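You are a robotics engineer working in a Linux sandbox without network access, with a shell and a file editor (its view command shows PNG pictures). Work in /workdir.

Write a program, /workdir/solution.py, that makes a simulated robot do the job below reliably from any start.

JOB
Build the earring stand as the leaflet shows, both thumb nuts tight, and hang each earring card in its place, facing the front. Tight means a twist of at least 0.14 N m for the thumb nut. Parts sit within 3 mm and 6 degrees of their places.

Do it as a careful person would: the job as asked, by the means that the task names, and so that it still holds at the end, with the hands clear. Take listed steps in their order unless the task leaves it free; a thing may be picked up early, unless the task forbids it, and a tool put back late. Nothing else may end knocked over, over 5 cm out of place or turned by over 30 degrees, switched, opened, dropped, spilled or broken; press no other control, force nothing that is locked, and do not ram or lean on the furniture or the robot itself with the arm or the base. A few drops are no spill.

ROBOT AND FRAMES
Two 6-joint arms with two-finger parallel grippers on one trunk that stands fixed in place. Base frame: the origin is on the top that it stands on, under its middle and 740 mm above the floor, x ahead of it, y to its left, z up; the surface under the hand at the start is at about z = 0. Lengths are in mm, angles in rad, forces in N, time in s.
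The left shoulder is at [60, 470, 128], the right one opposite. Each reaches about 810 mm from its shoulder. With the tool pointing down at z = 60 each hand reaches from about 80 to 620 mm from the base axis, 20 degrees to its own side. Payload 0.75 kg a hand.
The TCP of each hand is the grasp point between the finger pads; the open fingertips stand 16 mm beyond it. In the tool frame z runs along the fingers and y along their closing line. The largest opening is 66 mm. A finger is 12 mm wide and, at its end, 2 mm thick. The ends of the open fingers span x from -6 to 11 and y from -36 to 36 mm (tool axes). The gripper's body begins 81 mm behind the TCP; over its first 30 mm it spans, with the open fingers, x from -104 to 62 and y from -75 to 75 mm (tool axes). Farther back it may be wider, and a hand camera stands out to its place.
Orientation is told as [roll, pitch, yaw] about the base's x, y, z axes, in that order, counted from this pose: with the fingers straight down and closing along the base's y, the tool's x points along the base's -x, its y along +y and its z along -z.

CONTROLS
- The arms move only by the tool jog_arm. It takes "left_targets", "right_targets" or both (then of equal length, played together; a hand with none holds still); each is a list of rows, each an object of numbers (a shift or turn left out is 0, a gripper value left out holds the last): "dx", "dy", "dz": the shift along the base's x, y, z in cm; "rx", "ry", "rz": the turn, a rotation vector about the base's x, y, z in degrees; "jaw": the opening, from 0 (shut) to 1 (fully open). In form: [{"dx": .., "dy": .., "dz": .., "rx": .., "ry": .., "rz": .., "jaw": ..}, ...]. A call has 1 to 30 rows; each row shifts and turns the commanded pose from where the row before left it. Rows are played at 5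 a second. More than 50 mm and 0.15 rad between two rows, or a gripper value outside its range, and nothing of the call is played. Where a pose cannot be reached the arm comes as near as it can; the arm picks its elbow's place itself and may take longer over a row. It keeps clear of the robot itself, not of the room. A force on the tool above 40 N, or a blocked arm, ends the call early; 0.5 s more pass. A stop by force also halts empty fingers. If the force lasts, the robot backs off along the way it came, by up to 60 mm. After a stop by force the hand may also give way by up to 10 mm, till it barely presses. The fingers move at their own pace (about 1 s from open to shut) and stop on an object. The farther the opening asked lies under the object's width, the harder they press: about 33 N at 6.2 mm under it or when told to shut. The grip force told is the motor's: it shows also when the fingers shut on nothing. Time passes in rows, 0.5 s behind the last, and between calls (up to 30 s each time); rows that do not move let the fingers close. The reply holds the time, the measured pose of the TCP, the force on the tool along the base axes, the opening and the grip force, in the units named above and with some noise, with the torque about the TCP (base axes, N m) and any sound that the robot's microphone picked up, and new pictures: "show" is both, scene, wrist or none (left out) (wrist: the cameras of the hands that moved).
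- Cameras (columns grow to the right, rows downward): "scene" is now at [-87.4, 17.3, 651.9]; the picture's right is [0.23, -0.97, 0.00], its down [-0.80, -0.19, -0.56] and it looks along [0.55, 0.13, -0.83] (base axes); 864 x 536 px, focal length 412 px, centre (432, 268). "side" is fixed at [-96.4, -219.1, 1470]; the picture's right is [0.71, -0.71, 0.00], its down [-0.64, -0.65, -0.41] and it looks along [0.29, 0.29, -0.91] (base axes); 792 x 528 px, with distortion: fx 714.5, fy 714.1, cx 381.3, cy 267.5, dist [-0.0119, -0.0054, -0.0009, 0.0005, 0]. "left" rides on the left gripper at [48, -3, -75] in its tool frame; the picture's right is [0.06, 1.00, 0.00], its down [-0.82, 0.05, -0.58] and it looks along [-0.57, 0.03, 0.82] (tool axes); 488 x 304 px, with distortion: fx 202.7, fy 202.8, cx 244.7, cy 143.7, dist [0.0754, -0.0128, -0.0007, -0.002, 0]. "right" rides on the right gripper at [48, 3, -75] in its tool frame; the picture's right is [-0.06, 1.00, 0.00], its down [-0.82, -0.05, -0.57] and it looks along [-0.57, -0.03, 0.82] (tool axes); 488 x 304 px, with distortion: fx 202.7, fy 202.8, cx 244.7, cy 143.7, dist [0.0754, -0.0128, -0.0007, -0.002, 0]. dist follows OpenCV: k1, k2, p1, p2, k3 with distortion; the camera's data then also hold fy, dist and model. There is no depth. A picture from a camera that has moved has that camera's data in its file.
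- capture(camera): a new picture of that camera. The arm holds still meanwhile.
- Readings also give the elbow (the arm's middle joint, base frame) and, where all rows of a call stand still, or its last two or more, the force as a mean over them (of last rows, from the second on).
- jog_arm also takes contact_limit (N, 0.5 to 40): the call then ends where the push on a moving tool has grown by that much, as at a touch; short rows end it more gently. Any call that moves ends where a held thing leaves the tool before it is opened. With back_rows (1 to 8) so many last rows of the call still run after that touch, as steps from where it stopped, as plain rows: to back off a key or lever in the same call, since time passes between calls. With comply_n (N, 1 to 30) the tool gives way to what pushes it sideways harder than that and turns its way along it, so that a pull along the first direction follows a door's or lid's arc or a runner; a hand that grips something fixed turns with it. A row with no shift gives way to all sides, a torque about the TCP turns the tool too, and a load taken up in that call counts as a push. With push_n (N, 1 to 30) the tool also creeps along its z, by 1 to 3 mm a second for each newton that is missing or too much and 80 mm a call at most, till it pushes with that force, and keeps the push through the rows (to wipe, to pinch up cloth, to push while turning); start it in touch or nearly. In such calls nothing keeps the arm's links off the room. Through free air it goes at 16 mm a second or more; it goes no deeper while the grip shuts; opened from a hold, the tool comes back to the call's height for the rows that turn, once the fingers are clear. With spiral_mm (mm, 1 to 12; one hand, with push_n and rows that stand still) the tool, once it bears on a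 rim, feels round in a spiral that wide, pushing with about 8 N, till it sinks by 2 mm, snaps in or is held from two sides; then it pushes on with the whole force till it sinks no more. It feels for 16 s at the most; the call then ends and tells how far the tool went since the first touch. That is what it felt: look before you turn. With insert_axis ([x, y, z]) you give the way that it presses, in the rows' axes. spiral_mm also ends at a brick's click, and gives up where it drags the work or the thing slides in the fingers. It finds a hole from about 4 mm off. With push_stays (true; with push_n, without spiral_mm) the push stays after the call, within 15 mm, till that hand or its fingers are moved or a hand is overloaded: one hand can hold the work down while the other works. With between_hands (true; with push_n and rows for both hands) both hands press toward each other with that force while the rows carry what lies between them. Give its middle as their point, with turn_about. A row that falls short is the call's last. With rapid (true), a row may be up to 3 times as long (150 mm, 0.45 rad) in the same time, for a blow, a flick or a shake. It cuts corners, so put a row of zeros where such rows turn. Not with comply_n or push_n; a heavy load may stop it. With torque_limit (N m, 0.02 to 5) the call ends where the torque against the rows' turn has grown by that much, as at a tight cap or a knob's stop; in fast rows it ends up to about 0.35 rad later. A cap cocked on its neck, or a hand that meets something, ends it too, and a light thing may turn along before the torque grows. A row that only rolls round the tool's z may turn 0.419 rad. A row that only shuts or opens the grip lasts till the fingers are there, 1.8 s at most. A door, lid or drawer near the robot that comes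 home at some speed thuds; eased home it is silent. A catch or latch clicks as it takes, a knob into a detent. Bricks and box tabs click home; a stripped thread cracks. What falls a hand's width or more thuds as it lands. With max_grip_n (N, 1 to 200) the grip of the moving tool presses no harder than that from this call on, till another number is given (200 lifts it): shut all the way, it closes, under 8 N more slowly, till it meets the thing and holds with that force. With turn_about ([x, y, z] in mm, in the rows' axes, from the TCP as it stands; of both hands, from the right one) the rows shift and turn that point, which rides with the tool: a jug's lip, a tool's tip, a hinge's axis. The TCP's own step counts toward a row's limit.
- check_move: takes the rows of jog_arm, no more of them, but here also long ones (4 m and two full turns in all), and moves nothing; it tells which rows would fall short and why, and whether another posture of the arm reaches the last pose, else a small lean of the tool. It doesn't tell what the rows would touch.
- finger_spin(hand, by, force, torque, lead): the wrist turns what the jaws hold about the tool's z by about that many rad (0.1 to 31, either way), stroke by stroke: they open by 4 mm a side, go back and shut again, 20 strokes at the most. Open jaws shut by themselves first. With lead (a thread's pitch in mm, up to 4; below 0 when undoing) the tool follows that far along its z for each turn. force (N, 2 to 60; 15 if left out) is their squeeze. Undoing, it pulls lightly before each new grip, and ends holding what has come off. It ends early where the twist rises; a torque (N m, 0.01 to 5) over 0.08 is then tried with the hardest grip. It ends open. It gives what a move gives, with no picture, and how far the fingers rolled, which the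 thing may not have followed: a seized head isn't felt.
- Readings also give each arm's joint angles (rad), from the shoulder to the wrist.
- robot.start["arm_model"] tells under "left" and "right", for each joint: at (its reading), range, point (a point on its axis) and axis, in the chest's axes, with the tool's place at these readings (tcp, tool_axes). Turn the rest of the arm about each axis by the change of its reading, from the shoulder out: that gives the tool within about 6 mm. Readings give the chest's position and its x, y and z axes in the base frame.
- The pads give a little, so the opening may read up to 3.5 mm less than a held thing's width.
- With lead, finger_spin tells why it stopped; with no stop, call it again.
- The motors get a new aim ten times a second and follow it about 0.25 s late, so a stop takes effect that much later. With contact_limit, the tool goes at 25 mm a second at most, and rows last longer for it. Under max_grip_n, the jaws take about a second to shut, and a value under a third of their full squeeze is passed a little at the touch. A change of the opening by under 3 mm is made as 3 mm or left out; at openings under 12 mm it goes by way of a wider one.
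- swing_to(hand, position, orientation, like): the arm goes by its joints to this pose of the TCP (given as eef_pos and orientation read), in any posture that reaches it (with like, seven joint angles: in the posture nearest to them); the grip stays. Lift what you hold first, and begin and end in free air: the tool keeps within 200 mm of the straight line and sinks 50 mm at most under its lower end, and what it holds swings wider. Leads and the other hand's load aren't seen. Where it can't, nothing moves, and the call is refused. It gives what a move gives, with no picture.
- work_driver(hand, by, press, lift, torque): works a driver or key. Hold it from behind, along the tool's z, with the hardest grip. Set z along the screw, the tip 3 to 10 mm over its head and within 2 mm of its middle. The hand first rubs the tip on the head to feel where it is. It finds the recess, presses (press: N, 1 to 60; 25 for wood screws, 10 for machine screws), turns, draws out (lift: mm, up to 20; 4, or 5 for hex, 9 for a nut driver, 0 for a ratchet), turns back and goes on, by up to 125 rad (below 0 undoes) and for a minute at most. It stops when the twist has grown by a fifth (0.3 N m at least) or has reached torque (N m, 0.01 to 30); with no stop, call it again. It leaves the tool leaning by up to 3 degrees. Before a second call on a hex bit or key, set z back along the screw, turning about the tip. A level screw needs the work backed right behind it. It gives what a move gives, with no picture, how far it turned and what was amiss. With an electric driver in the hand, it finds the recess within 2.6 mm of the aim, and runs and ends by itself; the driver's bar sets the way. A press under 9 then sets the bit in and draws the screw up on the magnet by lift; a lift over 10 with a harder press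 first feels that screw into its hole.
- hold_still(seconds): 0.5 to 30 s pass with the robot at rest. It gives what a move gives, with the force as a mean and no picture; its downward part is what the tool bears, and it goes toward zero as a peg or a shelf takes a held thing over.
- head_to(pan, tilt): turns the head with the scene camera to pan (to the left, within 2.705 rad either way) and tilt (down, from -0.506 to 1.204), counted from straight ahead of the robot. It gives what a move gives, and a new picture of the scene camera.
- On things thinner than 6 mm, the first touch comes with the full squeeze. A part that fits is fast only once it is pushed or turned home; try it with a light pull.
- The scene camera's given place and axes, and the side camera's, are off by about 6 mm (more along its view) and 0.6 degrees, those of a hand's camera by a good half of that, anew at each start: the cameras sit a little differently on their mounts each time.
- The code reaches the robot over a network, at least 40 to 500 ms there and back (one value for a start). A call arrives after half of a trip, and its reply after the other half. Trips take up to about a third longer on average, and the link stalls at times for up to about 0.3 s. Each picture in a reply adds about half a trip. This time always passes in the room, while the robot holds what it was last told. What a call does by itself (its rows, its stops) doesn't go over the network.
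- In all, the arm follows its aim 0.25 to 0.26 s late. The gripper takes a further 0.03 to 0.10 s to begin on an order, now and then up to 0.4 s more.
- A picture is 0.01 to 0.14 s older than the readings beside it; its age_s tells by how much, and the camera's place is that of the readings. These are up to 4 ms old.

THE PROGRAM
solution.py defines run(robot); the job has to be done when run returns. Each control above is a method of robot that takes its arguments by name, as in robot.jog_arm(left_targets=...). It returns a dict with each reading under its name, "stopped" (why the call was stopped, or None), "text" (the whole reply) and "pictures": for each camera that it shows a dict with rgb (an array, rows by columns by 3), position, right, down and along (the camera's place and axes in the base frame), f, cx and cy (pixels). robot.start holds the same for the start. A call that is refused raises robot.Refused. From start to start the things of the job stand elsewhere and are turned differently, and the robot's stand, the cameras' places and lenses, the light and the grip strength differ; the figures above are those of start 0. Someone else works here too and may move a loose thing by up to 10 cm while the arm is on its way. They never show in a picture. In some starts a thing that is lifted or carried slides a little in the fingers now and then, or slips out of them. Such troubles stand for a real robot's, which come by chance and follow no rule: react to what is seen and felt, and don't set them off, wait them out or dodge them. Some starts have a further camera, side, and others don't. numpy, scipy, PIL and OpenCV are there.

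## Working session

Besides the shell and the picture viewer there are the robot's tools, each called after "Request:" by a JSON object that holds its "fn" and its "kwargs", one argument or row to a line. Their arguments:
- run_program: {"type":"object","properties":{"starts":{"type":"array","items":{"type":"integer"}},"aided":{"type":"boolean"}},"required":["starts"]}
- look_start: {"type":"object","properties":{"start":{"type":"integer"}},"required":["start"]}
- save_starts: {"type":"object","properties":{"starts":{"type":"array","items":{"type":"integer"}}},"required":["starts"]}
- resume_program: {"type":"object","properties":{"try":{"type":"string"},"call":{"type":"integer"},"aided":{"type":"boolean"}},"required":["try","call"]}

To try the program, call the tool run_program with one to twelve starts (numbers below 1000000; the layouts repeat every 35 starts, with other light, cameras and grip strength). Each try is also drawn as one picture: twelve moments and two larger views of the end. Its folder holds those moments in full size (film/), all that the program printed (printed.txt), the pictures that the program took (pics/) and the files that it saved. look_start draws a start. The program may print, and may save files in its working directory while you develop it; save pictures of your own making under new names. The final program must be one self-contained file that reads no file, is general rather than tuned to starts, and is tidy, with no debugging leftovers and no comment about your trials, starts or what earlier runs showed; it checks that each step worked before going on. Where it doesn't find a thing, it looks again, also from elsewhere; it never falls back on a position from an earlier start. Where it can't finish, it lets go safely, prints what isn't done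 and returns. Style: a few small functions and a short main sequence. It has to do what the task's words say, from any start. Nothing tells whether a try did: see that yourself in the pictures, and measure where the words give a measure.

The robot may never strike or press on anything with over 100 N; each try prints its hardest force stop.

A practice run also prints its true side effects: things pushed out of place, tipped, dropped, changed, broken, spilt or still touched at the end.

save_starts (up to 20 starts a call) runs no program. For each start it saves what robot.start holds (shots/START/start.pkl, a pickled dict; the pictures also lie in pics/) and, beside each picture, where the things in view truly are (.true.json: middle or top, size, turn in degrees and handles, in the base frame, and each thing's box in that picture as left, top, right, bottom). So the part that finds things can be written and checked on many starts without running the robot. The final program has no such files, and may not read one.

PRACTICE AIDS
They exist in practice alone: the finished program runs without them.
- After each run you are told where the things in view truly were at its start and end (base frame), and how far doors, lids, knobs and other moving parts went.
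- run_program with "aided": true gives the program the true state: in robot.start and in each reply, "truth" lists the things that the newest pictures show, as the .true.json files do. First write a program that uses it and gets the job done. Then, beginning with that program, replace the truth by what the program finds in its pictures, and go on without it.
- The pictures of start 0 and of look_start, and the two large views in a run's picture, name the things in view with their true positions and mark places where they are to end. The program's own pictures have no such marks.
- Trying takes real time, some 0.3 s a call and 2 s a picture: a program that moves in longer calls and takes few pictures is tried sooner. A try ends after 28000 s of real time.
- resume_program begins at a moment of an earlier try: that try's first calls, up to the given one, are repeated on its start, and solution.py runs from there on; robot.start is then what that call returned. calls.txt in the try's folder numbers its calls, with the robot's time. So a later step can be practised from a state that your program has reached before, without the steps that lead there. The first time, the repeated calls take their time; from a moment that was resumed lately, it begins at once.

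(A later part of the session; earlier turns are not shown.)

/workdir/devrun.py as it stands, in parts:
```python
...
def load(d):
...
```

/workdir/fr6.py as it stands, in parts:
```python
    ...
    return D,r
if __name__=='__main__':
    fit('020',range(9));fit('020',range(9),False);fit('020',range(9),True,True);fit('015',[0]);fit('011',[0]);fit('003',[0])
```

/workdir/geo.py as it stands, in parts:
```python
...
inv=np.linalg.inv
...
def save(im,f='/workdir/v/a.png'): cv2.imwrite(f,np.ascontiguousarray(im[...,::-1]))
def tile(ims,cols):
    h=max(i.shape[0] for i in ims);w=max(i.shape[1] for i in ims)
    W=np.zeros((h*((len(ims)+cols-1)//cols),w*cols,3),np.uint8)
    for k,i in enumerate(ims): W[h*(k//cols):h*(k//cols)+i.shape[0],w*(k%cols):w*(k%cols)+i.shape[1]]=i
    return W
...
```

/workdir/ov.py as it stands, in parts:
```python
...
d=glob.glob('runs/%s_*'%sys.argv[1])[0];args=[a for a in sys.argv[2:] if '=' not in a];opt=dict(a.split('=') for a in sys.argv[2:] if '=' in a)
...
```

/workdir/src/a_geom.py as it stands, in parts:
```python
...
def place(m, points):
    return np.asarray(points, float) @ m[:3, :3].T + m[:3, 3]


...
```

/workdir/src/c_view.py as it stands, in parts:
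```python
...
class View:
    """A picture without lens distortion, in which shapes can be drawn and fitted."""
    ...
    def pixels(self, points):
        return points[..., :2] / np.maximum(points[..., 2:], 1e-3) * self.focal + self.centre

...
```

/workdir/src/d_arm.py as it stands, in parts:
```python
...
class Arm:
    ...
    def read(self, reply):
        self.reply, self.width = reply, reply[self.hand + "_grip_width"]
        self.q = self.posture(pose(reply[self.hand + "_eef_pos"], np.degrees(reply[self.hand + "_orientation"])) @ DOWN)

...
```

```bash
cd /workdir && cat src/j_bars.py src/k_tray.py src/l_cards.py src/m_main.py
```

```text
HALF_TURN = pose(rpy=(0, 0, 180))


def inspect(cell, point, distance=170):
    """Looks at a point of the stand from the front or from the back, whichever is easier."""
    views = [cell.world.where("stand") @ looking_at(np.array(point), distance, azimuth + aside, elevation)
             for azimuth in (90, -90) for aside, elevation in ((0, 45), (20, 45), (-20, 45), (0, 55), (0, 65))]
    cell.travel(min(zip(views, [0, 1, 1, 2, 4] * 2), key=lambda view: cell.awkwardness(view[0], 66) + view[1])[0], jaw=66)
    cell.track("stand")


def bar_grip(cell, bar, seat):
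    """The easiest way to take a bar and to seat it: its pose, the grip and its place, each either way round."""
    top, ways = bar.outline[:, 2].max(), []
    work = [part for part in cell.parts if part.frame != "table"]
    for pitch in (0, -6, 6, -12, 12):
        grip = hand_at((55, 0, top - 8), 180, pitch)
        taking = [(cell.awkwardness(cell.where(bar) @ m @ grip, 0, work), m) for m in (np.eye(4), HALF_TURN)]
        seating = [(cell.awkwardness(cell.world.where("stand") @ raised(seat @ m @ grip, 20), 0, work), m)
                   for m in (np.eye(4), HALF_TURN)]
        (a, turn), (b, way) = (min(marks, key=lambda mark: mark[0]) for marks in (taking, seating))
        ways.append((a + b + abs(pitch) / 4, bar.at @ turn, grip, seat @ way))
    return min(ways, key=lambda way: way[0])[1:]


def take_bar(cell, bar, grip):
    aside = pose((1.5, 0, 0))
    cell.travel(raised(cell.where(bar) @ grip, 22), jaw=14)
    cell.track("rack")
    cell.locate(bar, spread((1.5, 0.4, 0.3), (2, 0.1, 0.2)))
    target = cell.world.where("rack") @ aside @ bar.at @ grip
    cell.settle(raised(target, 12), 1.5)
    cell.settle(target, 2)
    cell.seize(bar, 2.3)
    cell.go(raised(cell.world.where(), 20))


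def bar_in_hand(bar):
    return moved(spread((1.5, 0.7, 1), (1, 1.2, 0.6)), inv(bar.at) @ inv(TIP))


def end_heights(cell, bar, seat):
    return place(inv(seat) @ cell.within(bar, "stand"), [(SIDE_X, 0, 0), (-SIDE_X, 0, 0)])[:, 2]


def seat_bar(cell, bar, seat):
    """Works the end under the camera into its notch, and lets the other end down beside or into its own."""
    def at(height, shift=0):
        tilt = pose((SIDE_X, shift, height), (0, 3.2, 0))
        return cell.carrying(bar, cell.world.where("stand") @ seat @ tilt @ pose((-SIDE_X, 0, 0)))

    def see():
        cell.track("stand")
        cell.locate(bar, bar_in_hand(bar))

    cell.travel(at(24))
    for _ in range(6):
        see()
        cell.settle(at(15), 1.2)
        cell.go(at(9), *[at(8 - k, shift) for k, shift in enumerate((0, 1.5, -1.5, 2, -2, 0))], at(0),
                speed=2, pressing=True)
        see()
        if end_heights(cell, bar, seat)[0] < 4:
            break
        cell.go(at(24))
    else:
        raise Trouble(f"the {bar.name} does not go into its notch")
    cell.arm.grip(14)
    bar.frame, bar.at = "stand", seat


def nudge_bar(cell, bar, seat, grip):
    """Sweeps the bar's far end over its notch with open fingers, until it has dropped in."""
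    def at(x, y=0):
        return cell.world.where("stand") @ seat @ pose((x - 55, y, 0)) @ grip

    for sweep in (8, 9, 10):
        cell.go(at(0), at(-50))
        cell.go(at(-50, sweep), at(-50, -sweep), at(-50), speed=3, pressing=True)
        cell.go(raised(at(-50), 25))
        inspect(cell, place(seat, (0, 0, 10)))
        seen = cell.locate(bar, spread((0.5, 0.3, 3), (1.5, 1.5, 0.1)))
        highest, bar.at = end_heights(cell, bar, seat).max(), seat
        if seen and highest < 2.5:
            return
        cell.travel(raised(at(0), 20), jaw=14)
        cell.track("stand")
        cell.settle(raised(at(0), 15), 1.5)
    raise Trouble(f"the {bar.name} does not sit in both notches")


MAST = np.r_[np.insert(circle(0, 0, 60), 2, 20, 1), np.insert(circle(0, 0, 30), 2, 300, 1)]
CARD_REACH = 570


def tray_room(cell, places, hand):
    """For each place: the free room round the tray, and round a square of half-width hand above it."""
    points = np.r_[cell.obstacles([part for part in cell.parts if part.frame == "tray"])[0], MAST]
    gaps = abs((points[:, :2] - places[:, None]) @ cell.world.where("tray")[:2, :2]).max(-1)
    return (gaps - np.interp(points[:, 2], (60, 115), (80, hand))).min(-1)


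def tray_shift(cell):
    """The straight pull, about along the tray, after which the cards are best in reach with room for the hand."""
    tray, pulls = cell.world.where("tray"), []
    corners = np.array(rectangle(-56, 56, -56, 56)) @ tray[:2, :2].T - cell.arm.shoulder[:2]
    for angle in range(-24, 25, 3):
        places = place(tray @ pose(rpy=(0, 0, angle)), [(0, -k, 0) for k in range(0, 330, 10)])[:, :2]
        room = np.minimum(tray_room(cell, places, 95), places[:, 1] + 70)
        tolls = np.cumsum(1 + 10 * (np.maximum(25 - room, 0) / 19) ** 3)
        beyond = np.maximum(norm(places[:, None] + corners, axis=-1).max(-1) - CARD_REACH, 0)
        marks = tolls + beyond + 1.5 * np.maximum(15 - tray_room(cell, places, 130), 0) + abs(angle) / 3
        pulls.append((marks.min(), places[marks.argmin()]))
    return place(inv(tray), (*min(pulls, key=lambda pull: pull[0])[1], 0))


def slide_tray(cell, start, end, jaw, shift):
    """Lowers the fingers to the start and takes the tray along to the end, both in the tray's frame."""
    cell.travel(raised(cell.world.where("tray") @ start, 50), jaw=jaw)
    cell.track("tray")
    tray = cell.world.where("tray")
    cell.settle(raised(tray @ start, 42), 2)
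    cell.go(tray @ start)
    cell.go(tray @ end, speed=12, pressing=True)
    cell.world.put("tray", tray @ pose(shift), 6, 3)
    backed = pose(-13 * tray[:3, :3] @ unit(shift)) @ cell.world.where()
    cell.go(backed, raised(backed, 45))
    middle = cell.world.where("tray")[:3, 3]
    azimuth = np.degrees(np.arctan2(*(middle - cell.arm.shoulder)[1::-1]))
    views = [looking_at(middle, 230, azimuth + aside, 65) for aside in (0, 30, -30)]
    cell.travel(min(views, key=lambda view: cell.awkwardness(view, 66)), jaw=66)
    cell.track("tray")


def fetch_tray(cell, trail):
    """Draws the tray into reach, with a fingertip behind the foot of its middle card; notes where it has stood."""
    on_tray = [part for part in cell.parts if part.frame == "tray"]
    for _ in range(4):
        tray, shift = cell.world.where("tray"), tray_shift(cell)
        if norm(shift) < 25:
            return
        places = [tray @ pose(share * shift) for share in np.linspace(0, 1, 6)]
        grips = [(hand_at((0, 2, 23), yaw, pitch), abs(pitch) / 4) for yaw in (0, 180) for pitch in (0, -8, 8, -16, 16)]
        grip = min(grips, key=lambda g: g[1] + max(cell.awkwardness(m @ g[0], 28, on_tray) for m in places))[0]
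        trail.append(tray)
        slide_tray(cell, grip, pose(shift + (0, -19, 0)) @ grip, 28, shift)
    raise Trouble("the tray does not come nearer")


def return_tray(cell, home):
    """Pushes the tray back by its near edge; the hand leans away from the mast at first."""
    for _ in range(4):
        shift = (inv(cell.world.where("tray")) @ home)[:3, 3]
        if shift[1] < 25:
            return
        slant = np.clip(shift[0] / shift[1], -0.45, 0.45)
        shift[0] = slant * shift[1]
        slide_tray(cell, hand_at((-80 * slant, -100, 10), 90, 12), hand_at(shift + (-80 * slant, -86, 10), 90, -8),
                   66, shift)
    raise Trouble("the tray does not go back")


CARD_ROWS = [("pink", "black", "pink"), ("teal", "cream", "teal"), ("black", "cream", "black")]  # from the lowest rail up


def card_seat(column, row):
    y, z = NOTCHES[row]
    return pose((52 * (column - 1), y, TOP + z + 6))


def card_grip(cell, card, seat):
    """The easiest way to hold a card by its hook, both in the tray and at its place."""
    cards, stand = [part for part in cell.parts if part.name in CARDS], cell.world.where("stand")
    work = cards + [part for part in cell.parts if part.frame == "stand"]
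    ways = []
    for yaw in (0, 180):
        for pitch in (0, -5, 5, -10, 10, -15, 15):
            grip = hand_at((0, 0, -2.4), yaw, pitch)
            mark = (cell.awkwardness(raised(cell.where(card) @ grip, 10), 26, cards)
                    + cell.awkwardness(raised(stand @ seat @ grip, 15), 14, work))
            ways.append((mark + abs(pitch) / 4, grip))
    return min(ways, key=lambda way: way[0])[1]


def take_card(cell, card, grip):
    cell.travel(raised(cell.where(card) @ grip, 22), jaw=26)
    cell.track("tray")
    cell.locate(card, moved(spread((3, 0.3, 0.4), (4, 0.3, 0.3)), pose((0, -3, -44))))
    target = pose(cell.where(card)[:3, 3], (0, 0, np.degrees(turn_about_z(cell.where(card))))) @ grip
    cell.settle(raised(target, 9), 1.5)
    cell.settle(target, 1.2)
    cell.seize(card, 7.3)
    card.at = inv(grip)
    cell.go(raised(cell.world.where(), 18), speed=6)


def hang_card(cell, card, seat):
    """Brings the card's back up to the rail, then lowers its hook over it; under the sign, the hand leans forward."""
    lean = 6 if seat[1, 3] > 40 else 0

    def at(height, back):
        return cell.carrying(card, cell.world.where("stand") @ seat @ pose((0, back - lean / 5, height), (lean, 0, 0)))

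    cell.travel(at(22, -8))
    for _ in range(4):
        cell.track("stand")
        cell.locate(card, moved(spread((1.5, 0.3, 1), (2, 2, 0.5)), np.eye(4)))
        cell.settle(at(15, -3), 1.2)
        cell.go(at(13, 0.5), at(1, 0.3), speed=4, pressing=True)
        if cell.within(card, "stand")[2, 3] < seat[2, 3] + 4:
            break
        cell.go(at(15, 0), at(22, -8))
    else:
        raise Trouble(f"the {card.name} card does not go onto its rail")
    cell.arm.grip(13)
    card.frame, card.at = "stand", seat
    cell.go(cell.world.where() @ pose((0, 0, -22)))
    cell.track("stand")
    cell.locate(card, spread((2.5, 0.7, 1), (2, 0.5, 0.5)))


# ---------------------------------------------------------------- the job

def named(cell, name):
    return [part for part in cell.parts if part.name == name]


def fit_side(cell, side, x):
    if side.frame == "rack":
        take_side(cell, side)
    seat_side(cell, side, x)


def fit_nut(cell, nut, x):
    if nut.frame == "table":
        take_nut(cell, nut)
    if nut.frame == "tool":
        start_nut(cell, nut, x)
    tighten_nut(cell, nut, x)


def fit_bar(cell, bar, y, z):
    if bar.frame == "rack":
        bar.at, bar.grip, bar.seat = bar_grip(cell, bar, pose((0, y, TOP + z - 14)))
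        take_bar(cell, bar, bar.grip)
    if bar.frame == "tool":
        seat_bar(cell, bar, bar.seat)
    nudge_bar(cell, bar, bar.seat, bar.grip)


def fit_card(cell, card, seat):
    if card.frame == "tray":
        take_card(cell, card, card_grip(cell, card, seat))
    if card.frame == "tool":
        hang_card(cell, card, seat)


def look_round(cell):
    """Takes the hand out of the way and finds everything anew."""
    cell.go(raised(cell.world.where(), 30))
    cell.travel(pose((200, 640, 270)) @ DOWN)
    view = head_view(cell)
    for frame in World.FLAT:
        m = find(view, shape_of(cell, frame), cell.world.where(frame)[:2, 3], 130, seen_from(cell, view, frame), 1.0)
        print(frame, m is not None and d6(inv(cell.world.where(frame)) @ m).round())
        if m is not None:
            cell.world.put(frame, m, 8, 1.5)
    loose = [nut for nut in named(cell, "nut") if nut.frame == "table"]
    for nut in loose:
        nut.at = pose((0, 0, -100))
    for nut, m in zip(loose, find_nuts(cell, view, (300, 150), 300)):
        nut.at = m
        print("nut", m[:3, 3].round())


def attempt(cell, step, *arguments):
    for _ in range(3):
        try:
            return step(cell, *arguments)
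        except Trouble as trouble:
            print(cell.robot.n, "TROUBLE", step.__name__, trouble)
            if cell.arm.width < 1 and any(part.frame == "tool" for part in cell.parts):
                head_view(cell)
                cell.look()
                raise
            look_round(cell)
    raise Trouble("gave up")


def steps(cell):
    survey(cell)
    for side, x in zip(named(cell, "side"), (SIDE_X, -SIDE_X)):
        yield fit_side, side, x
    for nut, x in zip(named(cell, "nut"), (SIDE_X, -SIDE_X)):
        yield fit_nut, nut, x
    for bar, (y, z) in zip(named(cell, "rail") + named(cell, "sign"), NOTCHES):
        yield fit_bar, bar, y, z
    trail = []
    yield fetch_tray, trail
    for row in (2, 1, 0):
        for column, colour in enumerate(CARD_ROWS[row]):
            yield fit_card, next(card for card in named(cell, colour) if card.frame == "tray"), card_seat(column, row)
    for home in trail[::-1]:
        yield return_tray, home
    yield inspect, (0, 14, 100), 200
```

```bash
cd /workdir && cat devcell.py ov.py lg.py dev.py simlay.py sub.py; ls runs/026_start2 | head -30
```

```text
"development harness: logging, overlays, checkpoints"
import sys; sys.path.insert(0,'/workdir')
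import dev,copy
from dev import *
from devrun import Rec
from exlib import aim
P=lambda t:pose(t['centre'][:2]+[0],(0,0,t['yaw']))
def log(*a):
    with open('log.txt','a') as f: print(*a,file=f)
def d6(m): v=to_vec(m);return np.r_[v[:3],np.degrees(v[3:])]
_look,_observe,_locate,_follow,_grip=Cell.look,Cell.observe,Cell.locate,Arm.follow,Arm.grip
def snap(c):
    W=c.world
    pickle.dump((c.robot.n,W.where('camera'),W.where(),c.arm.width,[(p.name,p.frame,c.where(p)) for p in c.parts]),open('states.pkl','ab'))
def look(c,*frames):
    out=_look(c,*frames);snap(c);return out
def observe(c,frame,*a,**k):
    W=c.world;g=inv(W.where())@W.where(frame);r=_observe(c,frame,*a,**k);e=difference(inv(g),inv(W.where(frame))@W.where())
    log(c.robot.n,'  observe',frame,'%.2f'%r,-e[:3].round(1),-np.degrees(e[3:]).round(1));return r
def locate(c,part,*a,**k):
    g=part.at;r=_locate(c,part,*a,**k);log(c.robot.n,'  locate',part.name,part.frame,r,'%.2f/%d'%(dev.LAST.share,dev.LAST.count),d6(inv(g)@part.at).round(1));snap(c);return r
def follow(a,path,*b,**k):
    _follow(a,path,*b,**k)
    if len(path):
        e=difference(a.chain(a.q)[0],a.chain(path[-1])[0])
        log(a.robot.n,a.hand[0],'t%.0f'%a.reply['time'],'rows',len(path),a.chain(a.q)[0][:3,3].round(),'err',e[:3].round(1),np.degrees(e[3:]).round(1),'F',a.reply[a.hand+'_force'],'w',a.width,a.reply['stopped'] or '')
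_send=Arm.send
def send(a,rows,**k):
    r=_send(a,rows,**k);t=[l for l in a.reply['text'].split('\n') if 'heard' in l]
    if t or not r or (rows and all(x.get('dx',0)==0 for x in rows) and sum(x.get('rz',0) for x in rows)<-1): log(a.robot.n,'send t%.0f'%a.reply['time'],'j6 %.0f twist %.2f'%(np.degrees(a.q[5]),a.twist()),a.width,(a.reply['stopped'] or '')[:75],*t)
    return r
Arm.send=send
def grip(a,*b,**k):
    _grip(a,*b,**k);log(a.robot.n,'grip',b,a.width,a.reply[a.hand+'_finger_force'])
_fit=Fit.__init__
def fit(f,*a,**k): _fit(f,*a,**k);dev.LAST=f
Fit.__init__=fit
Cell.look,Cell.observe,Cell.locate,Arm.follow,Arm.grip=look,observe,locate,follow,grip
def checkpoint(c,tag,quiet=False):
    rb=c.robot;n=rb.n;c.robot=c.arm.robot=None;v,c.view=c.view,None
    if hasattr(c,'right'): c.right.robot=None
    pickle.dump((n,c),open('cp_%s.pkl'%tag,'wb'));c.robot=c.arm.robot=rb;c.view=v
    if hasattr(c,'right'): c.right.robot=rb
    if not quiet: print('checkpoint',tag,n)
def restore(robot,d,tag):
    n,c=pickle.load(open('/workdir/runs/%s/cp_%s.pkl'%(d,tag),'rb'));rb=Rec(robot,n);c.robot=c.arm.robot=rb
    if hasattr(c,'right'): c.right.robot=rb
    return c
TRAY_ORDER=(('black','cream','teal'),('cream','pink','black'),('black','teal','pink'))
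slot=lambda i,j:pose((56*i,56*j,6),(-1.3,0,0))@pose((0,3.15,48.4))
def aided_cell(robot):
    rb=Rec(robot);c=Cell(rb);c.right=Arm(rb,'right');T=rb.start['truth']
    by=lambda n:[t for t in T if t['name']==n]
    c.world.put('stand',P(by('earring stand base')[0]),3,1)
    c.world.put('rack',P(min(by('stepped side'),key=lambda t:t['centre'][1])),3,1)
    cards=by('earring card');c.world.put('tray',pose([*np.mean([t['centre'][:2] for t in cards],0),0],(0,0,cards[0]['yaw']))@pose((0,-3,0)),3,1)
    c.add('base',BASE,'stand');c.add('rack',RACK,'rack');c.add('tray',TRAY,'tray')
    for x in (0,-40): c.add('side',SIDE,'rack',pose((x,-2,16)))
    for x in (114,88,62): c.add('rail',RAIL,'rack',pose((x,-8,22),(0,0,90)))
    c.add('sign',SIGN,'rack',pose((36,-8,22),(0,0,90)))
    for j,r in enumerate(TRAY_ORDER):
        for i,k in enumerate(r): c.add(k,CARDS[k],'tray',slot(i-1,j-1))
    return c
def right_to(c,m,**k):
    a=c.right;a.follow(a.paced([a.posture(m)],35),**k)
def show(c,t,d,az,el):
    try: right_to(c,aim(t,d,az,el,18),show='wrist')
    except Trouble: log('unreachable show')
def calib(c):
    S=c.world.where('stand')
    c.travel(aim(S[:3,3],260,0,75,15));c.look('tool','stand','rack','tray')
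    c.travel(aim(S[:3,3],230,60,70,15),jaw=35);c.look('tool','stand','rack')
    c.travel(aim(S[:3,3],240,-80,70,15),jaw=66);c.look('stand','tray')
def watch(rb):
    "logs true jumps of things between pictures (aided runs)"
    put=rb.put;last={}
    def put2(name,kw,r):
        put(name,kw,r)
        for t in r.get('truth') or []:
            if t['name']=='earring stand base':
                p=np.r_[t['centre'][:2],t['yaw']]
                if 'p' in last and norm(p-last['p'])>3: log(rb.n,'TRUE base moved',(p-last['p']).round())
                last['p']=p
    rb.put=put2;return rb
def main(robot,start=None):
    import itertools
    dev.print=lambda *a:(log(*a),print(*a) if 'TROUBLE' in a else 0);dev.d6=d6
    c=Cell(watch(Rec(robot)));k=0
    try:
        for step in steps(c):
            log(c.robot.n,'STEP',k,step[0].__name__);checkpoint(c,k,quiet=True);attempt(c,*step);k+=1
    except Trouble as e: print('FAILED',k,e)
"ov.py RUN [calls...] : hand pictures with the program's belief drawn over them"
from dev import *
from devrun import load
d=glob.glob('runs/%s_*'%sys.argv[1])[0];args=[a for a in sys.argv[2:] if '=' not in a];opt=dict(a.split('=') for a in sys.argv[2:] if '=' in a)
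S={};f=open(d+'/states.pkl','rb')
while True:
    try: s=pickle.load(f);S[s[0]]=s
    except EOFError: break
L=load(d);n0=L[0].get('n0',0)
SH={'base':BASE,'rack':RACK,'tray':TRAY,'side':SIDE,'rail':RAIL,'sign':SIGN,'nut':NUT,**CARDS}
ims=[];s=int(opt.get('s',2));crop=eval(opt.get('crop','None'))
for n in ([int(a) for a in args] or sorted(S)):
    r=L[n-n0]
    if n in S and 'left' in r['pictures']:
        _,cam,tool_,w,parts=S[n];v=View(r['pictures']['left']);v.pose=cam;B=[(SH[k],inv(cam)@m) for k,fr,m in parts if k in SH]
        d_=v.draw(B+[(fingers(w),inv(cam)@tool_)])
        im=cv2.resize(np.clip(v.rgb*float(opt.get('g',1.2)),0,255).astype(np.uint8),None,fx=s,fy=s,interpolation=cv2.INTER_CUBIC)
        for (sh,m),(k,fr,_) in zip(B,[p for p in parts if p[0] in SH]):
            if opt.get('raw'): break
            for u in v.pixels(place(m,v.edge_points(sh,m,d_,step=3 if s<4 else 1.5)[0])):
                x,y=np.rint((u+.5)*s-.5).astype(int)
                if 0<=x<im.shape[1]-1 and 0<=y<im.shape[0]-1: im[y:y+1+(s>2),x:x+1+(s>2)]=(255,0,255) if fr=='tool' else (0,255,255)
        im=im[::-1,::-1]
    elif not r['pictures']: continue
    else:
        k=list(r['pictures'])[0];im=r['pictures'][k]['rgb'];im=cv2.resize(im if k=='scene' else im[::-1,::-1],None,fx=s,fy=s,interpolation=cv2.INTER_CUBIC)
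    if crop: im=im[crop[1]*s:crop[3]*s,crop[0]*s:crop[2]*s]
    im=im.copy();cv2.putText(im,str(n),(3,20),0,.7,(255,0,0),2);ims.append(im)
save(tile(ims,int(opt.get('c',2))))
"lg.py RUN from to [filter-out regex]: compact log"
import sys,glob,re
d=glob.glob('/workdir/runs/%s_*'%sys.argv[1])[0];a,b=int(sys.argv[2]),int(sys.argv[3]);skip=sys.argv[4] if len(sys.argv)>4 else 'observe tool|grip'
n=0;tw=[]
for l in open(d+'/log.txt'):
    m=re.match(r'(\d+) ',l)
    if m: n=int(m[1])
    if not a<=n<=b or re.search(skip,l): continue
    m=re.match(r'\d+ send t\d+ j6 \S+ twist (\S+) (\S+) $',l)
    if m: tw.append(m[1][-3:]+('' if float(m[2])>20 else '/'+m[2]));continue
    if tw: print('   tw',*tw);tw=[]
    l=re.sub(r'(?<=[\[ ])-?0\.(?=[ \]])','0',l);l=re.sub(r'\. ',' ',l);l=re.sub(r'\s+',' ',l).replace('[ ','[').replace(' ]',']').replace('.]',']').replace(', ',' ').replace('observe','ob').replace('locate','lo').replace('rows ','r').replace(' l t',' t')
    print(l[:170])
import glob,pickle,sys,os,time
for _f in sorted(glob.glob('/workdir/src/[a-z]_*.py')): exec(compile(open(_f).read(),_f,'exec'))
from geo import save,tile,grid,lgd,tool,Cam,rectify
def overlay(v,bodies,s=2,crop=None,fits=(),rot=True,gain=1.3):
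    im=cv2.resize(np.clip(v.rgb*gain,0,255).astype(np.uint8),None,fx=s,fy=s,interpolation=cv2.INTER_CUBIC)
    d=v.draw(bodies)
    cols=[(0,255,255),(255,0,255),(255,255,255),(255,255,0)]
    for k,(sh,m) in enumerate(bodies):
        if not sh.edges: continue
        if sh.faces and tuple(sh.faces[0][2])==MASK:
            mk=cv2.resize((d[1][d[0]]==k).astype(np.uint8),None,fx=s,fy=s,interpolation=0); im[(mk>0)&(cv2.erode(mk,np.ones((3,3)))==0)]=(255,128,0); continue
        p,n,c=v.edge_points(sh,m,d,step=2.5 if s<4 else 1.5)
        for u in v.pixels(place(m,p)):
            x,y=np.rint((u+.5)*s-.5).astype(int)
            if 0<=x<im.shape[1] and 0<=y<im.shape[0]: im[y,x]=cols[k%4]
    for f in fits:
        if f.share>0:
            for u,q in zip(v.pixels(place(f.pose,f.points)),f.match):
                if q<.25: cv2.circle(im,tuple(np.rint((u+.5)*s-.5).astype(int).tolist()),1,(255,0,0),-1)
    if rot and v.size[0]==488: im=im[::-1,::-1]
    if crop: im=im[crop[1]*s:crop[3]*s,crop[0]*s:crop[2]*s]
    return im
def locate(shape,points):
    e=np.array(shape.edges);a=e[:,0];d=e[:,1]-a
    t=np.clip(((points[:,None]-a)*d).sum(2)/np.maximum((d*d).sum(1),1e-9),0,1)
    k=norm(points[:,None]-a-t[...,None]*d,axis=2).argmin(1)
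    return k,t[np.arange(len(k)),k][:,None]
def bundle(build,par,sig,items,iters=(3,2,2,1.5,1,1,.8,.8),psig=(5,2)):
    """items: list of [view,pose,others]; par dict; sig dict of free params"""
    par=dict(par);p0=dict(par);names=list(sig);n=len(names);g0=[it[1].copy() for it in items]
    for width in iters:
        sh=build(**par);E=np.array(sh.edges)
        dE=[(np.array(build(**{**par,k:par[k]+.01}).edges)-E)/.01 for k in names]
        H=np.zeros((n+6*len(items),)*2);b=np.zeros(len(H));info=[]
        for j,(v,m,oth) in enumerate(items):
            P,N,C=v.edge_points(sh,m,v.draw([(sh,m),*oth]),step=3)
            k,t=locate(sh,P);S=v.slopes(m,P,N)
            J=np.c_[np.array([((d[k,0]*(1-t)+d[k,1]*t)*S[:,:3]).sum(1) for d in dE]).T.reshape(len(P),n),S]
            st,wh=v.edge_strength(v.pixels(place(m,P)),N,C,8)
            fit=st*np.exp(-.5*(wh/width)**2);kk=fit.argmax(1);rr=np.arange(len(P));w=fit[rr,kk]/(fit[rr,kk]+.2)*4
            idx=np.r_[:n,n+6*j:n+6*j+6];H[np.ix_(idx,idx)]+=J.T@(J*w[:,None]);b[idx]+=J.T@(w*wh[rr,kk])
            W=inv(spread(*psig));H[n+6*j:n+6*j+6,n+6*j:n+6*j+6]+=W;b[n+6*j:n+6*j+6]-=W@to_vec(inv(g0[j])@m)
            info.append((round(float(fit[rr,kk].mean()),2),round(float(np.sqrt((w*wh[rr,kk]**2).sum()/w.sum())),2)))
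        for i,k in enumerate(names): H[i,i]+=1/sig[k]**2;b[i]-=(par[k]-p0[k])/sig[k]**2
        x=np.linalg.solve(H,b)
        for i,k in enumerate(names): par[k]+=x[i]
        for j,it in enumerate(items): it[1]=it[1]@from_vec(x[n+6*j:n+6*j+6])
    sd=np.sqrt(np.diag(inv(H)))
    print(' '.join('%s=%.2f(%.2f)'%(k,par[k],sd[i]) for i,k in enumerate(names)));print(info)
    return par
from dev import *
LY=pickle.load(open('/workdir/layouts.pkl','rb'))
def mk(s,stage=0):
    class R: start=pickle.load(open('/workdir/shots/%d/start.pkl'%s,'rb'))
    c=Cell(R);list_parts(c);l=LY[s]
    for k in ('stand','rack','tray'): c.world.put(k,l[k],1,1)
    c.add('leaflet',LEAFLET,'table',l['leaflet'])
    for m in l['nuts']: c.add('nut',NUT,'table',m)
    by=lambda n:[p for p in c.parts if p.name==n]
    if stage>=1:
        for p,x in zip(by('side'),(-85,85)): p.frame,p.at='stand',pose((x,0,TOP))
    if stage>=2:
        for p,x in zip(by('nut'),(-85,85)): p.frame,p.at='stand',pose((x,STUD_Y,24))
    if stage>=3:
        for p,(y,z) in zip(by('rail')+by('sign'),NOTCHES): p.frame,p.at='stand',pose((0,y,TOP+z-14))
    return c,by
def room(c,m,w,but=()):
    cols,ob=c.hand_columns(w),c.obstacles(but)
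    return max([k for k in range(-6,41,2) if c.lift_needed(m,cols,ob,k)<=0],default=-9)
def sub(f,a,b):
    f='/workdir/src/'+f;s=open(f).read();assert s.count(a)==1,(f,a,s.count(a));open(f,'w').write(s.replace(a,b))
calls.txt
cp_0.pkl
cp_1.pkl
cp_2.pkl
cp_3.pkl
cp_4.pkl
cp_5.pkl
film
film.png
log.txt
pics
printed.txt
rec.pkl
solution.py
states.pkl
```

```bash
cd /workdir && cat devrun.py && python - <<'E'
s=open('ov.py').read().replace("glob.glob('runs/%s_*'%sys.argv[1])[0]","glob.glob('runs/%s_start%s'%tuple((sys.argv[1]+':*').split(':')[:2]))[0]");open('ov.py','w').write(s)
s=open('lg.py').read().replace("glob.glob('/workdir/runs/%s_*'%sys.argv[1])[0]","glob.glob('/workdir/runs/%s_start%s'%tuple((sys.argv[1]+':*').split(':')[:2]))[0]");open('lg.py','w').write(s)
s=open('devcell.py').read().replace("if 'TROUBLE' in a else 0","if any(isinstance(x,str) and x=='TROUBLE' for x in a) else 0");open('devcell.py','w').write(s)
E
python lg.py 026:1 34 60; python lg.py 026:5 34 60; python lg.py 026:13 140 160; python lg.py 026:2 384 400
```

```text
import pickle,sys,os,traceback
class Rec:
    "records every reply (without pixels) for offline replay"
    def __init__(s,rb,n=0):
        s.rb=rb;s.Refused=rb.Refused;s.start=rb.start;s.f=open('rec.pkl','wb');s.n=n;s.put('start',{},{**rb.start,'n0':n})
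    def put(s,name,kw,r):
        import cv2
        r=dict(r);r['pictures']={c:{**p,'rgb':cv2.imencode('.png',p['rgb'])[1]} for c,p in r.get('pictures',{}).items()}
        pickle.dump((name,kw,r),s.f);s.f.flush()
    def __getattr__(s,name):
        def call(**kw):
            r=getattr(s.rb,name)(**kw);s.n+=1;s.put(name,kw,r);return r
        return call
def load(d):
    import cv2
    out=[];f=open(d+'/rec.pkl','rb')
    while True:
        try: n,kw,r=pickle.load(f)
        except EOFError: return out
        for p in r['pictures'].values(): p['rgb']=cv2.imdecode(p['rgb'],1)
        r['call']=n;r['kw']=kw;out.append(r)
34 t73 r1 [379 277 96] err [0.1 -0.4 1] [-0.1 -0.1 -0.1] F [-1.7 1.0 -0.9] w 5.0 
35 t75 r5 [379 277 85] err [-0.3 -0.5 -0.6] [0 0.1 0.2] F [-1.0 0.2 0.8] w 5.0 
36 t76 r3 [379 277 79] err [-0.2 -0.1 0.4] [-0.1 -0.1 0.3] F [1.0 -0.6 0.2] w 5.0 
37 t78 r3 [379 276 74] err [0.4 -0.7 2.8] [-0.3 -0.1 0.4] F [-2.9 0.2 11.2] w 5.1 
38 t79 r1 [379 277 74] err [0.6 -0.5 0.9] [-0.3 -0.1 0.5] F [-0.6 0.4 -2.6] w 5.1 
40 t82 r5 [380 278 105] err [-1 0.2 0] [-0.2 -0.1 0.3] F [-1.3 0.5 -1.1] w 24.1 
40 STEP 2 fit_nut 
41 t86 r13 [233 -45 57] err [0.1 0.7 -0.5] [0.1 0 0.2] F [-0.1 2.0 0.0] w 40.0 
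42 ob stand 0.00 [0 0 0] [0 0 0] 
42 ob tray 0.96 [2.2 -3.9 1.2] [-0.4 -0.5 -0.1] 
42 lo nut table False 0.32/28 [0 0 0 0 0 0] 
42 TROUBLE fit_nut a nut is not where it was 
43 t88 r5 [232 -45 83] err [-1 -0.1 -3.7] [0.5 0.3 0.1] F [0.9 0.6 -0.8] w 40.0 
44 t94 r28 [191 648 272] err [1 1.1 0] [0 0 0.1] F [-1.0 -0.7 -1.1] w 40.0 
stand [-3 2 6 0 0 0] 
34 t85 r3 [236 181 77] err [0.1 1.1 -0.6] [0.2 0.1 0.2] F [0.2 0.3 0.9] w 5.0 
35 t87 r3 [237 179 72] err [0.6 -0.4 1.6] [0 0 0.1] F [0.1 -0.9 7.2] w 5.0 
36 t88 r1 [237 179 74] err [0.4 -0.6 0.8] [0.2 -0.1 0.2] F [0.7 0.3 -1.2] w 5.0 
38 t92 r5 [238 178 104] err [0.5 -0.7 -0.2] [0.3 0 0.1] F [0.4 0.4 -1.1] w 23.9 
38 STEP 2 fit_nut 
39 t97 r23 [285 -57 64] err [0.2 -0.4 3.5] [-0.3 0 0.3] F [-2.3 4.5 0.0] w 40.0 
40 ob stand 0.00 [0 0 0] [0 0 0] 
40 ob tray 0.82 [2.1 0.6 0.4] [0.1 -0.3 0] 
40 lo nut table False 0.32/27 [0 0 0 0 0 0] 
40 TROUBLE fit_nut a nut is not where it was 
41 t100 r4 [284 -56 93] err [-0.6 1 -1.4] [-0.1 -0.1 -0.3] F [-0.2 0.6 -0.2] w 40.0 
43 t108 r30 [194 637 271] err [0.1 -0.9 -0.3] [-0.2 0.1 -0.1] F [-0.4 -1.4 -1.0] w 40.0 
stand [0 1 -4 0 0 0] 
   tw .26 .34
143 t307 r3 [244 272 66] err [-0.5 1.3 1.1] [-0.1 0.3 0.4] F [-0.4 -0.2 -1.5] w 32.4 
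144 ob stand 0.77 [-0.6 -0.1 0.4] [0.1 0.2 0] 
144 STEP 3 fit_nut 
145 t312 r14 [235 3 62] err [-1.4 -0.3 0.3] [-0.1 0 0] F [0.3 0.1 0.9] w 40.5 
146 ob stand 0.74 [-1.4 1.6 -0.7] [-0.1 0.1 -0.2] 
146 ob tray 0.88 [0 -0.2 0.1] [0 0 0] 
146 lo nut table False 0.40/27 [0 0 0 0 0 0] 
146 TROUBLE fit_nut a nut is not where it was 
147 t314 r4 [235 3 87] err [-0.1 0.1 -4.4] [0.4 0.1 0.1] F [-0.3 -1.1 -1.0] w 40.5 
148 t320 r26 [199 633 269] err [2.3 -0.1 -1.9] [0.1 0 -0.1] F [0.0 -0.2 -0.8] w 40.5 
stand [2 -1 0 0 0 0] 
384 t783 r20 [232 270 159] err [0.8 0.4 2.3] [-0.2 -0.6 0] F [1.7 -0.9 0.7] w 65.4 
385 ob stand 0.76 [1.9 0.3 1.4] [0.2 0.3 0.1] 
385 lo rail stand True 0.84/153 [-0.1 0.1 0.1 0.7 -0.1 0] 
385 STEP 5 fit_bar 
386 t788 r16 [312 385 72] err [-0.3 -0.3 0.2] [-0.1 -0.1 0.1] F [0.3 -0.8 0.6] w 13.8 
387 ob rack 0.80 [0.5 -0.2 0.3] [-0.1 -0.1 0.1] 
387 lo rail rack True 0.88/120 [-0.2 -0.2 0 -1 0 0] 
388 t790 r2 [314 384 63] err [0.8 0.2 0.8] [0.1 -0.2 0] F [0.7 -0.6 1.6] w 13.8 
389 t791 r2 [313 383 51] err [-0.2 -0.8 0.4] [-0.1 -0.1 0] F [0.2 -0.5 0.9] w 13.8 
391 t794 r3 [312 384 69] err [-0.3 -0.6 -0.3] [-0.1 0 0.1] F [-0.4 0.1 -1.7] w 1.9 
392 send t796 j6 47 twist 0.00 0.0 stopped in row 6 (left hand): the held thing left the tool; the commanded p 
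392 TROUBLE fit_bar a move was cut short: stopped in row 6 (left hand): the held thing left the tool; the commanded pose is now the measured one 
```

```bash
cd /workdir && for s in 1:42 5:40 13:146; do python ov.py 026:${s%:*} ${s#*:} c=1; cp v/a.png v/n${s%:*}.png; done; python ov.py 026:2 387 393 394 c=1 s=1; python - <<'E'
import cv2,numpy as np
ims=[cv2.imread('v/n%d.png'%k) for k in (1,5,13)]
ims=[cv2.resize(i,(732,456)) for i in ims]
a=cv2.imread('v/a.png');cv2.imwrite('v/b.png',a)
cv2.imwrite('v/a.png',np.vstack([np.hstack(ims[:2]),np.hstack([ims[2],ims[2]*0])]))
E
```

```text
(no output)
```

View /workdir/v/a.png

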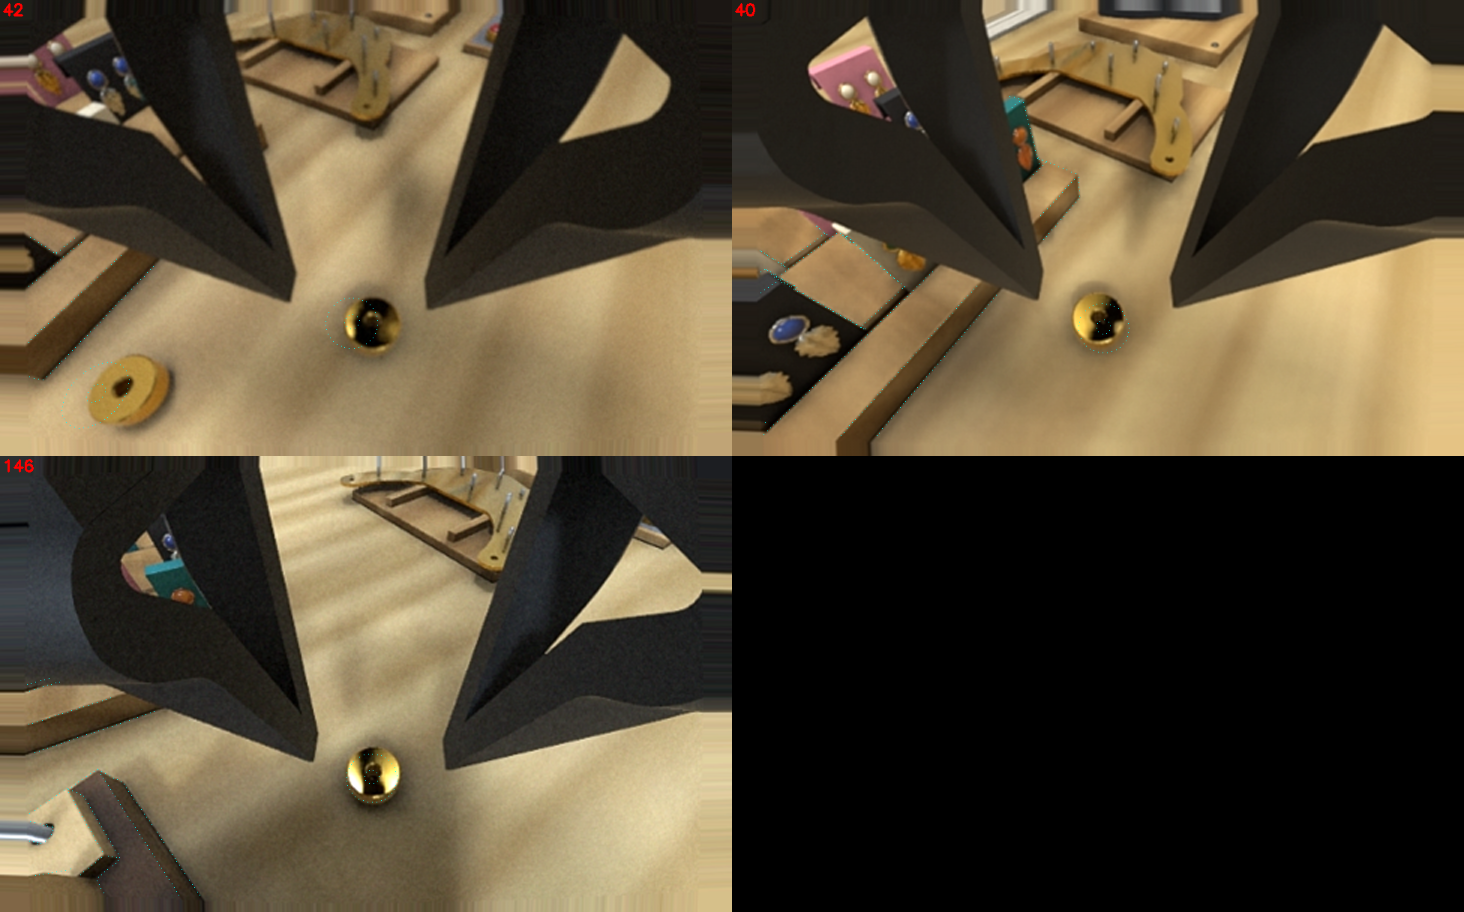

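View /workdir/v/b.png

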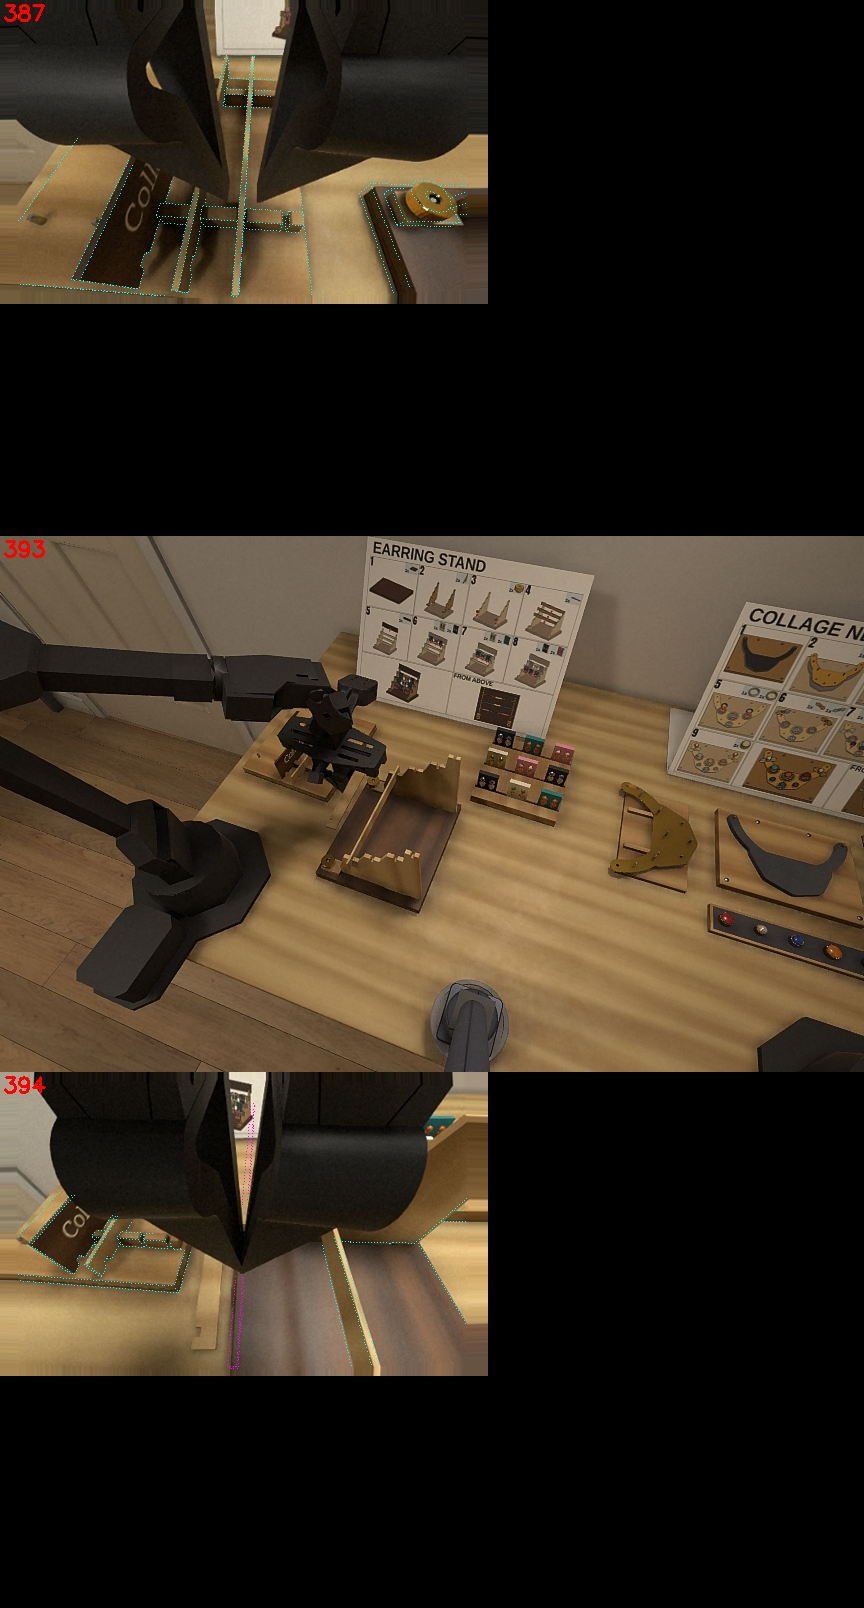

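```bash
cd /workdir && python - <<'E'
from dev import *
from devrun import load
L=load('runs/026_start2')
for n in (390,391,392):
    r=L[n];print(n,r['call'],len(r['kw'].get('left_targets',[])));print(r['text'][:900] if n==392 else '')
for x in L[392]['kw']['left_targets']: print({k:round(v,1) for k,v in x.items()})
E
ls runs/026_start2/film; cat runs/026_start2/printed.txt | head -20
```

```text
390 jog_arm 2

391 jog_arm 4

392 jog_arm 12
time: 795.8
left_eef_pos: [241.2, 283.0, 114.6]
left_orientation: [0.002, -0.037, -0.01]
left_force: [-0.1, 0.3, -0.4]
left_torque: [-0.04, 0.03, 0.0]
left_grip_width: 0.0
left_finger_force: 23.6
left_joint angles: [0.822, -0.26, 0.0, 2.239, -0.03, 1.141, 0.822]
left_elbow: [46.9, 483.9, 433.0]
right_eef_pos: [327.2, -449.9, 240.1]
right_orientation: [0.002, 0.002, 0.0]
right_force: [-0.6, 0.1, -0.4]
right_torque: [0.01, -0.03, 0.02]
right_grip_width: 66.0
right_finger_force: 0.0
right_joint angles: [0.073, -0.3, 0.0, 1.845, 0.002, 1.599, 0.073]
right_elbow: [28.2, -472.1, 432.1]
left joints allow a turn about the tool's z of: [3.84, -2.094]
chest position: [-0.0, 0.0, 128.0]
chest axes: [[1.0, 0.0, 0.0], [0.0, 1.0, 0.0], [0.0, 0.0, 1.0]]
head pan, tilt: [0.351, 0.977]
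stopped in row 6 (left hand): the held thing left the tool; the commanded pose is now the measured one
{'dx': -0.3, 'dy': -0.5, 'dz': 0.7, 'rx': -0.1, 'ry': -0.0, 'rz': 0.3}
{'dx': -1.6, 'dy': -1.3, 'dz': 0.1, 'rx': 0.4, 'ry': 0.6, 'rz': 0.1}
{'dx': -1.2, 'dy': -2.5, 'dz': 1.3, 'rx': -0.5, 'ry': -1.0, 'rz': 0.2}
{'dx': -1.6, 'dy': -2.3, 'dz': 0.9, 'rx': -0.2, 'ry': -0.2, 'rz': 0.2}
{'dx': -1.6, 'dy': -2.3, 'dz': 0.9, 'rx': -0.3, 'ry': -0.2, 'rz': 0.2}
{'dx': -1.7, 'dy': -2.3, 'dz': 0.9, 'rx': -0.4, 'ry': -0.2, 'rz': 0.3}
{'dx': -1.8, 'dy': -2.4, 'dz': 0.9, 'rx': 0.3, 'ry': 0.3, 'rz': 0.3}
{'dx': -1.7, 'dy': -2.3, 'dz': 2.0, 'rx': -0.4, 'ry': -0.2, 'rz': 0.3}
{'dx': -1.9, 'dy': -2.6, 'dz': 1.4, 'rx': -0.5, 'ry': -0.2, 'rz': 0.3}
{'dx': -1.0, 'dy': -1.4, 'dz': -0.6, 'rx': -0.5, 'ry': -0.1, 'rz': 0.2}
{'dx': -0.2, 'dy': 0.4, 'dz': -1.6, 'rx': 0.8, 'ry': 0.3, 'rz': 0.0}
{}
00_0s.png
01_46s.png
02_70s.png
03_105s.png
04_149s.png
05_215s.png
06_267s.png
07_369s.png
08_509s.png
09_667s.png
10_741s.png
11_798s.png
392 TROUBLE fit_bar a move was cut short: stopped in row 6 (left hand): the held thing left the tool; the commanded pose is now the measured one
FAILED 5 a move was cut short: stopped in row 6 (left hand): the held thing left the tool; the commanded pose is now the measured one
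```

```bash
cd /workdir && for d in runs/026_*; do echo $d; ls -l --time-style=full-iso $d | awk '{print substr($7,1,8),$9}' | grep -E 'cp_|log|film.png|solution' | sort | tr '\n' ' '; echo; grep -E 'locate .* tool' $d/log.txt | cut -c1-110; done; tail -3 runs/026_start2/calls.txt
```

```text
runs/026_start1
00:00:00 film.png 22:42:45 solution.py 22:43:15 cp_0.pkl 22:43:30 cp_1.pkl 22:43:45 cp_2.pkl 22:43:53 log.txt 
16   locate side tool True 0.60/157 [-1.1  0.2 -0.  -0.2  0.1  0.5]
31   locate side tool True 0.64/149 [-0.9 -0.   0.6 -0.   0.2  0.2]
runs/026_start13
00:00:00 film.png 22:42:44 solution.py 22:43:12 cp_0.pkl 22:43:28 cp_1.pkl 22:43:47 cp_2.pkl 22:46:11 cp_3.pkl 22:46:19 log.txt 
17   locate side tool True 0.76/132 [ 0.   0.2 -0.2  0.1 -0.6  0.8]
33   locate side tool True 0.76/138 [-0.5  0.1 -0.1 -0.1 -0.2  0.1]
51   locate nut tool True 0.73/24 [ 0.2 -0.3  0.6  0.1 -0.3  0. ]
runs/026_start2
00:00:00 film.png 22:42:44 solution.py 22:43:18 cp_0.pkl 22:43:38 cp_1.pkl 22:44:02 cp_2.pkl 22:48:40 cp_3.pkl 22:51:49 cp_4.pkl 22:52:10 cp_5.pkl 22:52:16 log.txt 
16   locate side tool True 0.81/132 [ 0.8  0.3  0.1  0.1 -0.2  0.2]
22   locate side tool True 0.78/165 [ 0.3 -0.2  0.3  0.1 -0.4  0.3]
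36   locate side tool True 0.69/134 [-0.8  0.2  0.2 -0.  -0.1  0.6]
40   locate side tool True 0.65/149 [ 0.1 -2.8 -1.8 -3.4 -0.4  0.3]
44   locate side tool True 0.62/149 [ 0.6 -3.5 -2.2 -4.1 -0.3 -0.6]
63   locate nut tool True 0.65/23 [-0.5  0.2  0.8 -0.  -0.6 -0. ]
274   locate nut tool True 0.68/25 [-0.3 -0.4  0.2  0.1 -0.2  0. ]
376   locate rail tool True 0.80/114 [-0.1  0.1 -0.6 -1.5  0.1 -0.2]
379   locate rail tool True 0.85/111 [-0.1  0.1 -0.  -0.3  0.2 -0.2]
runs/026_start5
00:00:00 film.png 22:42:44 solution.py 22:43:15 cp_0.pkl 22:43:30 cp_1.pkl 22:43:48 cp_2.pkl 22:43:58 log.txt 
16   locate side tool True 0.71/135 [ 0.8  0.3  0.  -0.2 -0.1  0.1]
30   locate side tool True 0.73/134 [ 1.1 -0.2  0.3 -0.3 -0.3 -0. ]
392 795.8 s jog_arm
393 797.0 s head_to
394 797.4 s capture
```

```bash
cd /workdir && cat > nutset.py <<'E'
from dev import *
from devrun import load
import re
SH={'base':BASE,'rack':RACK,'tray':TRAY,'side':SIDE,'rail':RAIL,'sign':SIGN,'nut':NUT,'leaflet':LEAFLET,**CARDS}
def states(d):
    S={};f=open(d+'/states.pkl','rb')
    while True:
        try: s=pickle.load(f);S[s[0]]=s
        except EOFError: return S
def items(pats,what='locate nut'):
    for pat in pats:
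      for d in sorted(glob.glob('/workdir/runs/'+pat)):
        S=states(d);L=load(d);n0=L[0].get('n0',0)
        for l in open(d+'/log.txt'):
            if re.search(what,l):
                n=int(l.split()[0])
                if n in S and 'left' in L[n-n0]['pictures']:
                    _,cam,tool_,w,parts=S[n];v=View(L[n-n0]['pictures']['left']);v.pose=cam
                    yield d.split('/')[-1],n,l,v,tool_,w,parts
if __name__=='__main__':
    ims=[]
    for d,n,l,v,t,w,parts in items(sys.argv[1:]):
        fr=l.split()[3]
        m=min([m for k,f,m in parts if k=='nut' and f==fr],key=lambda m:norm(m[:3,3]-t[:3,3]))
        u=v.pixels(place(inv(v.pose)@m,(0,0,12))).astype(int)
        im=cv2.getRectSubPix(v.rgb,(90,90),tuple(u.astype(float).tolist()));im=cv2.resize(im[::-1,::-1],None,fx=2,fy=2,interpolation=cv2.INTER_CUBIC)
        cv2.putText(im,'%s %d %s'%(d[1:3]+d[9:],n,l.split()[5][:4]),(2,12),0,.45,(255,0,0),1);ims.append(im)
    save(tile(ims,8));print(len(ims))
E
python nutset.py '021*' '026*'
```

```text
48
```

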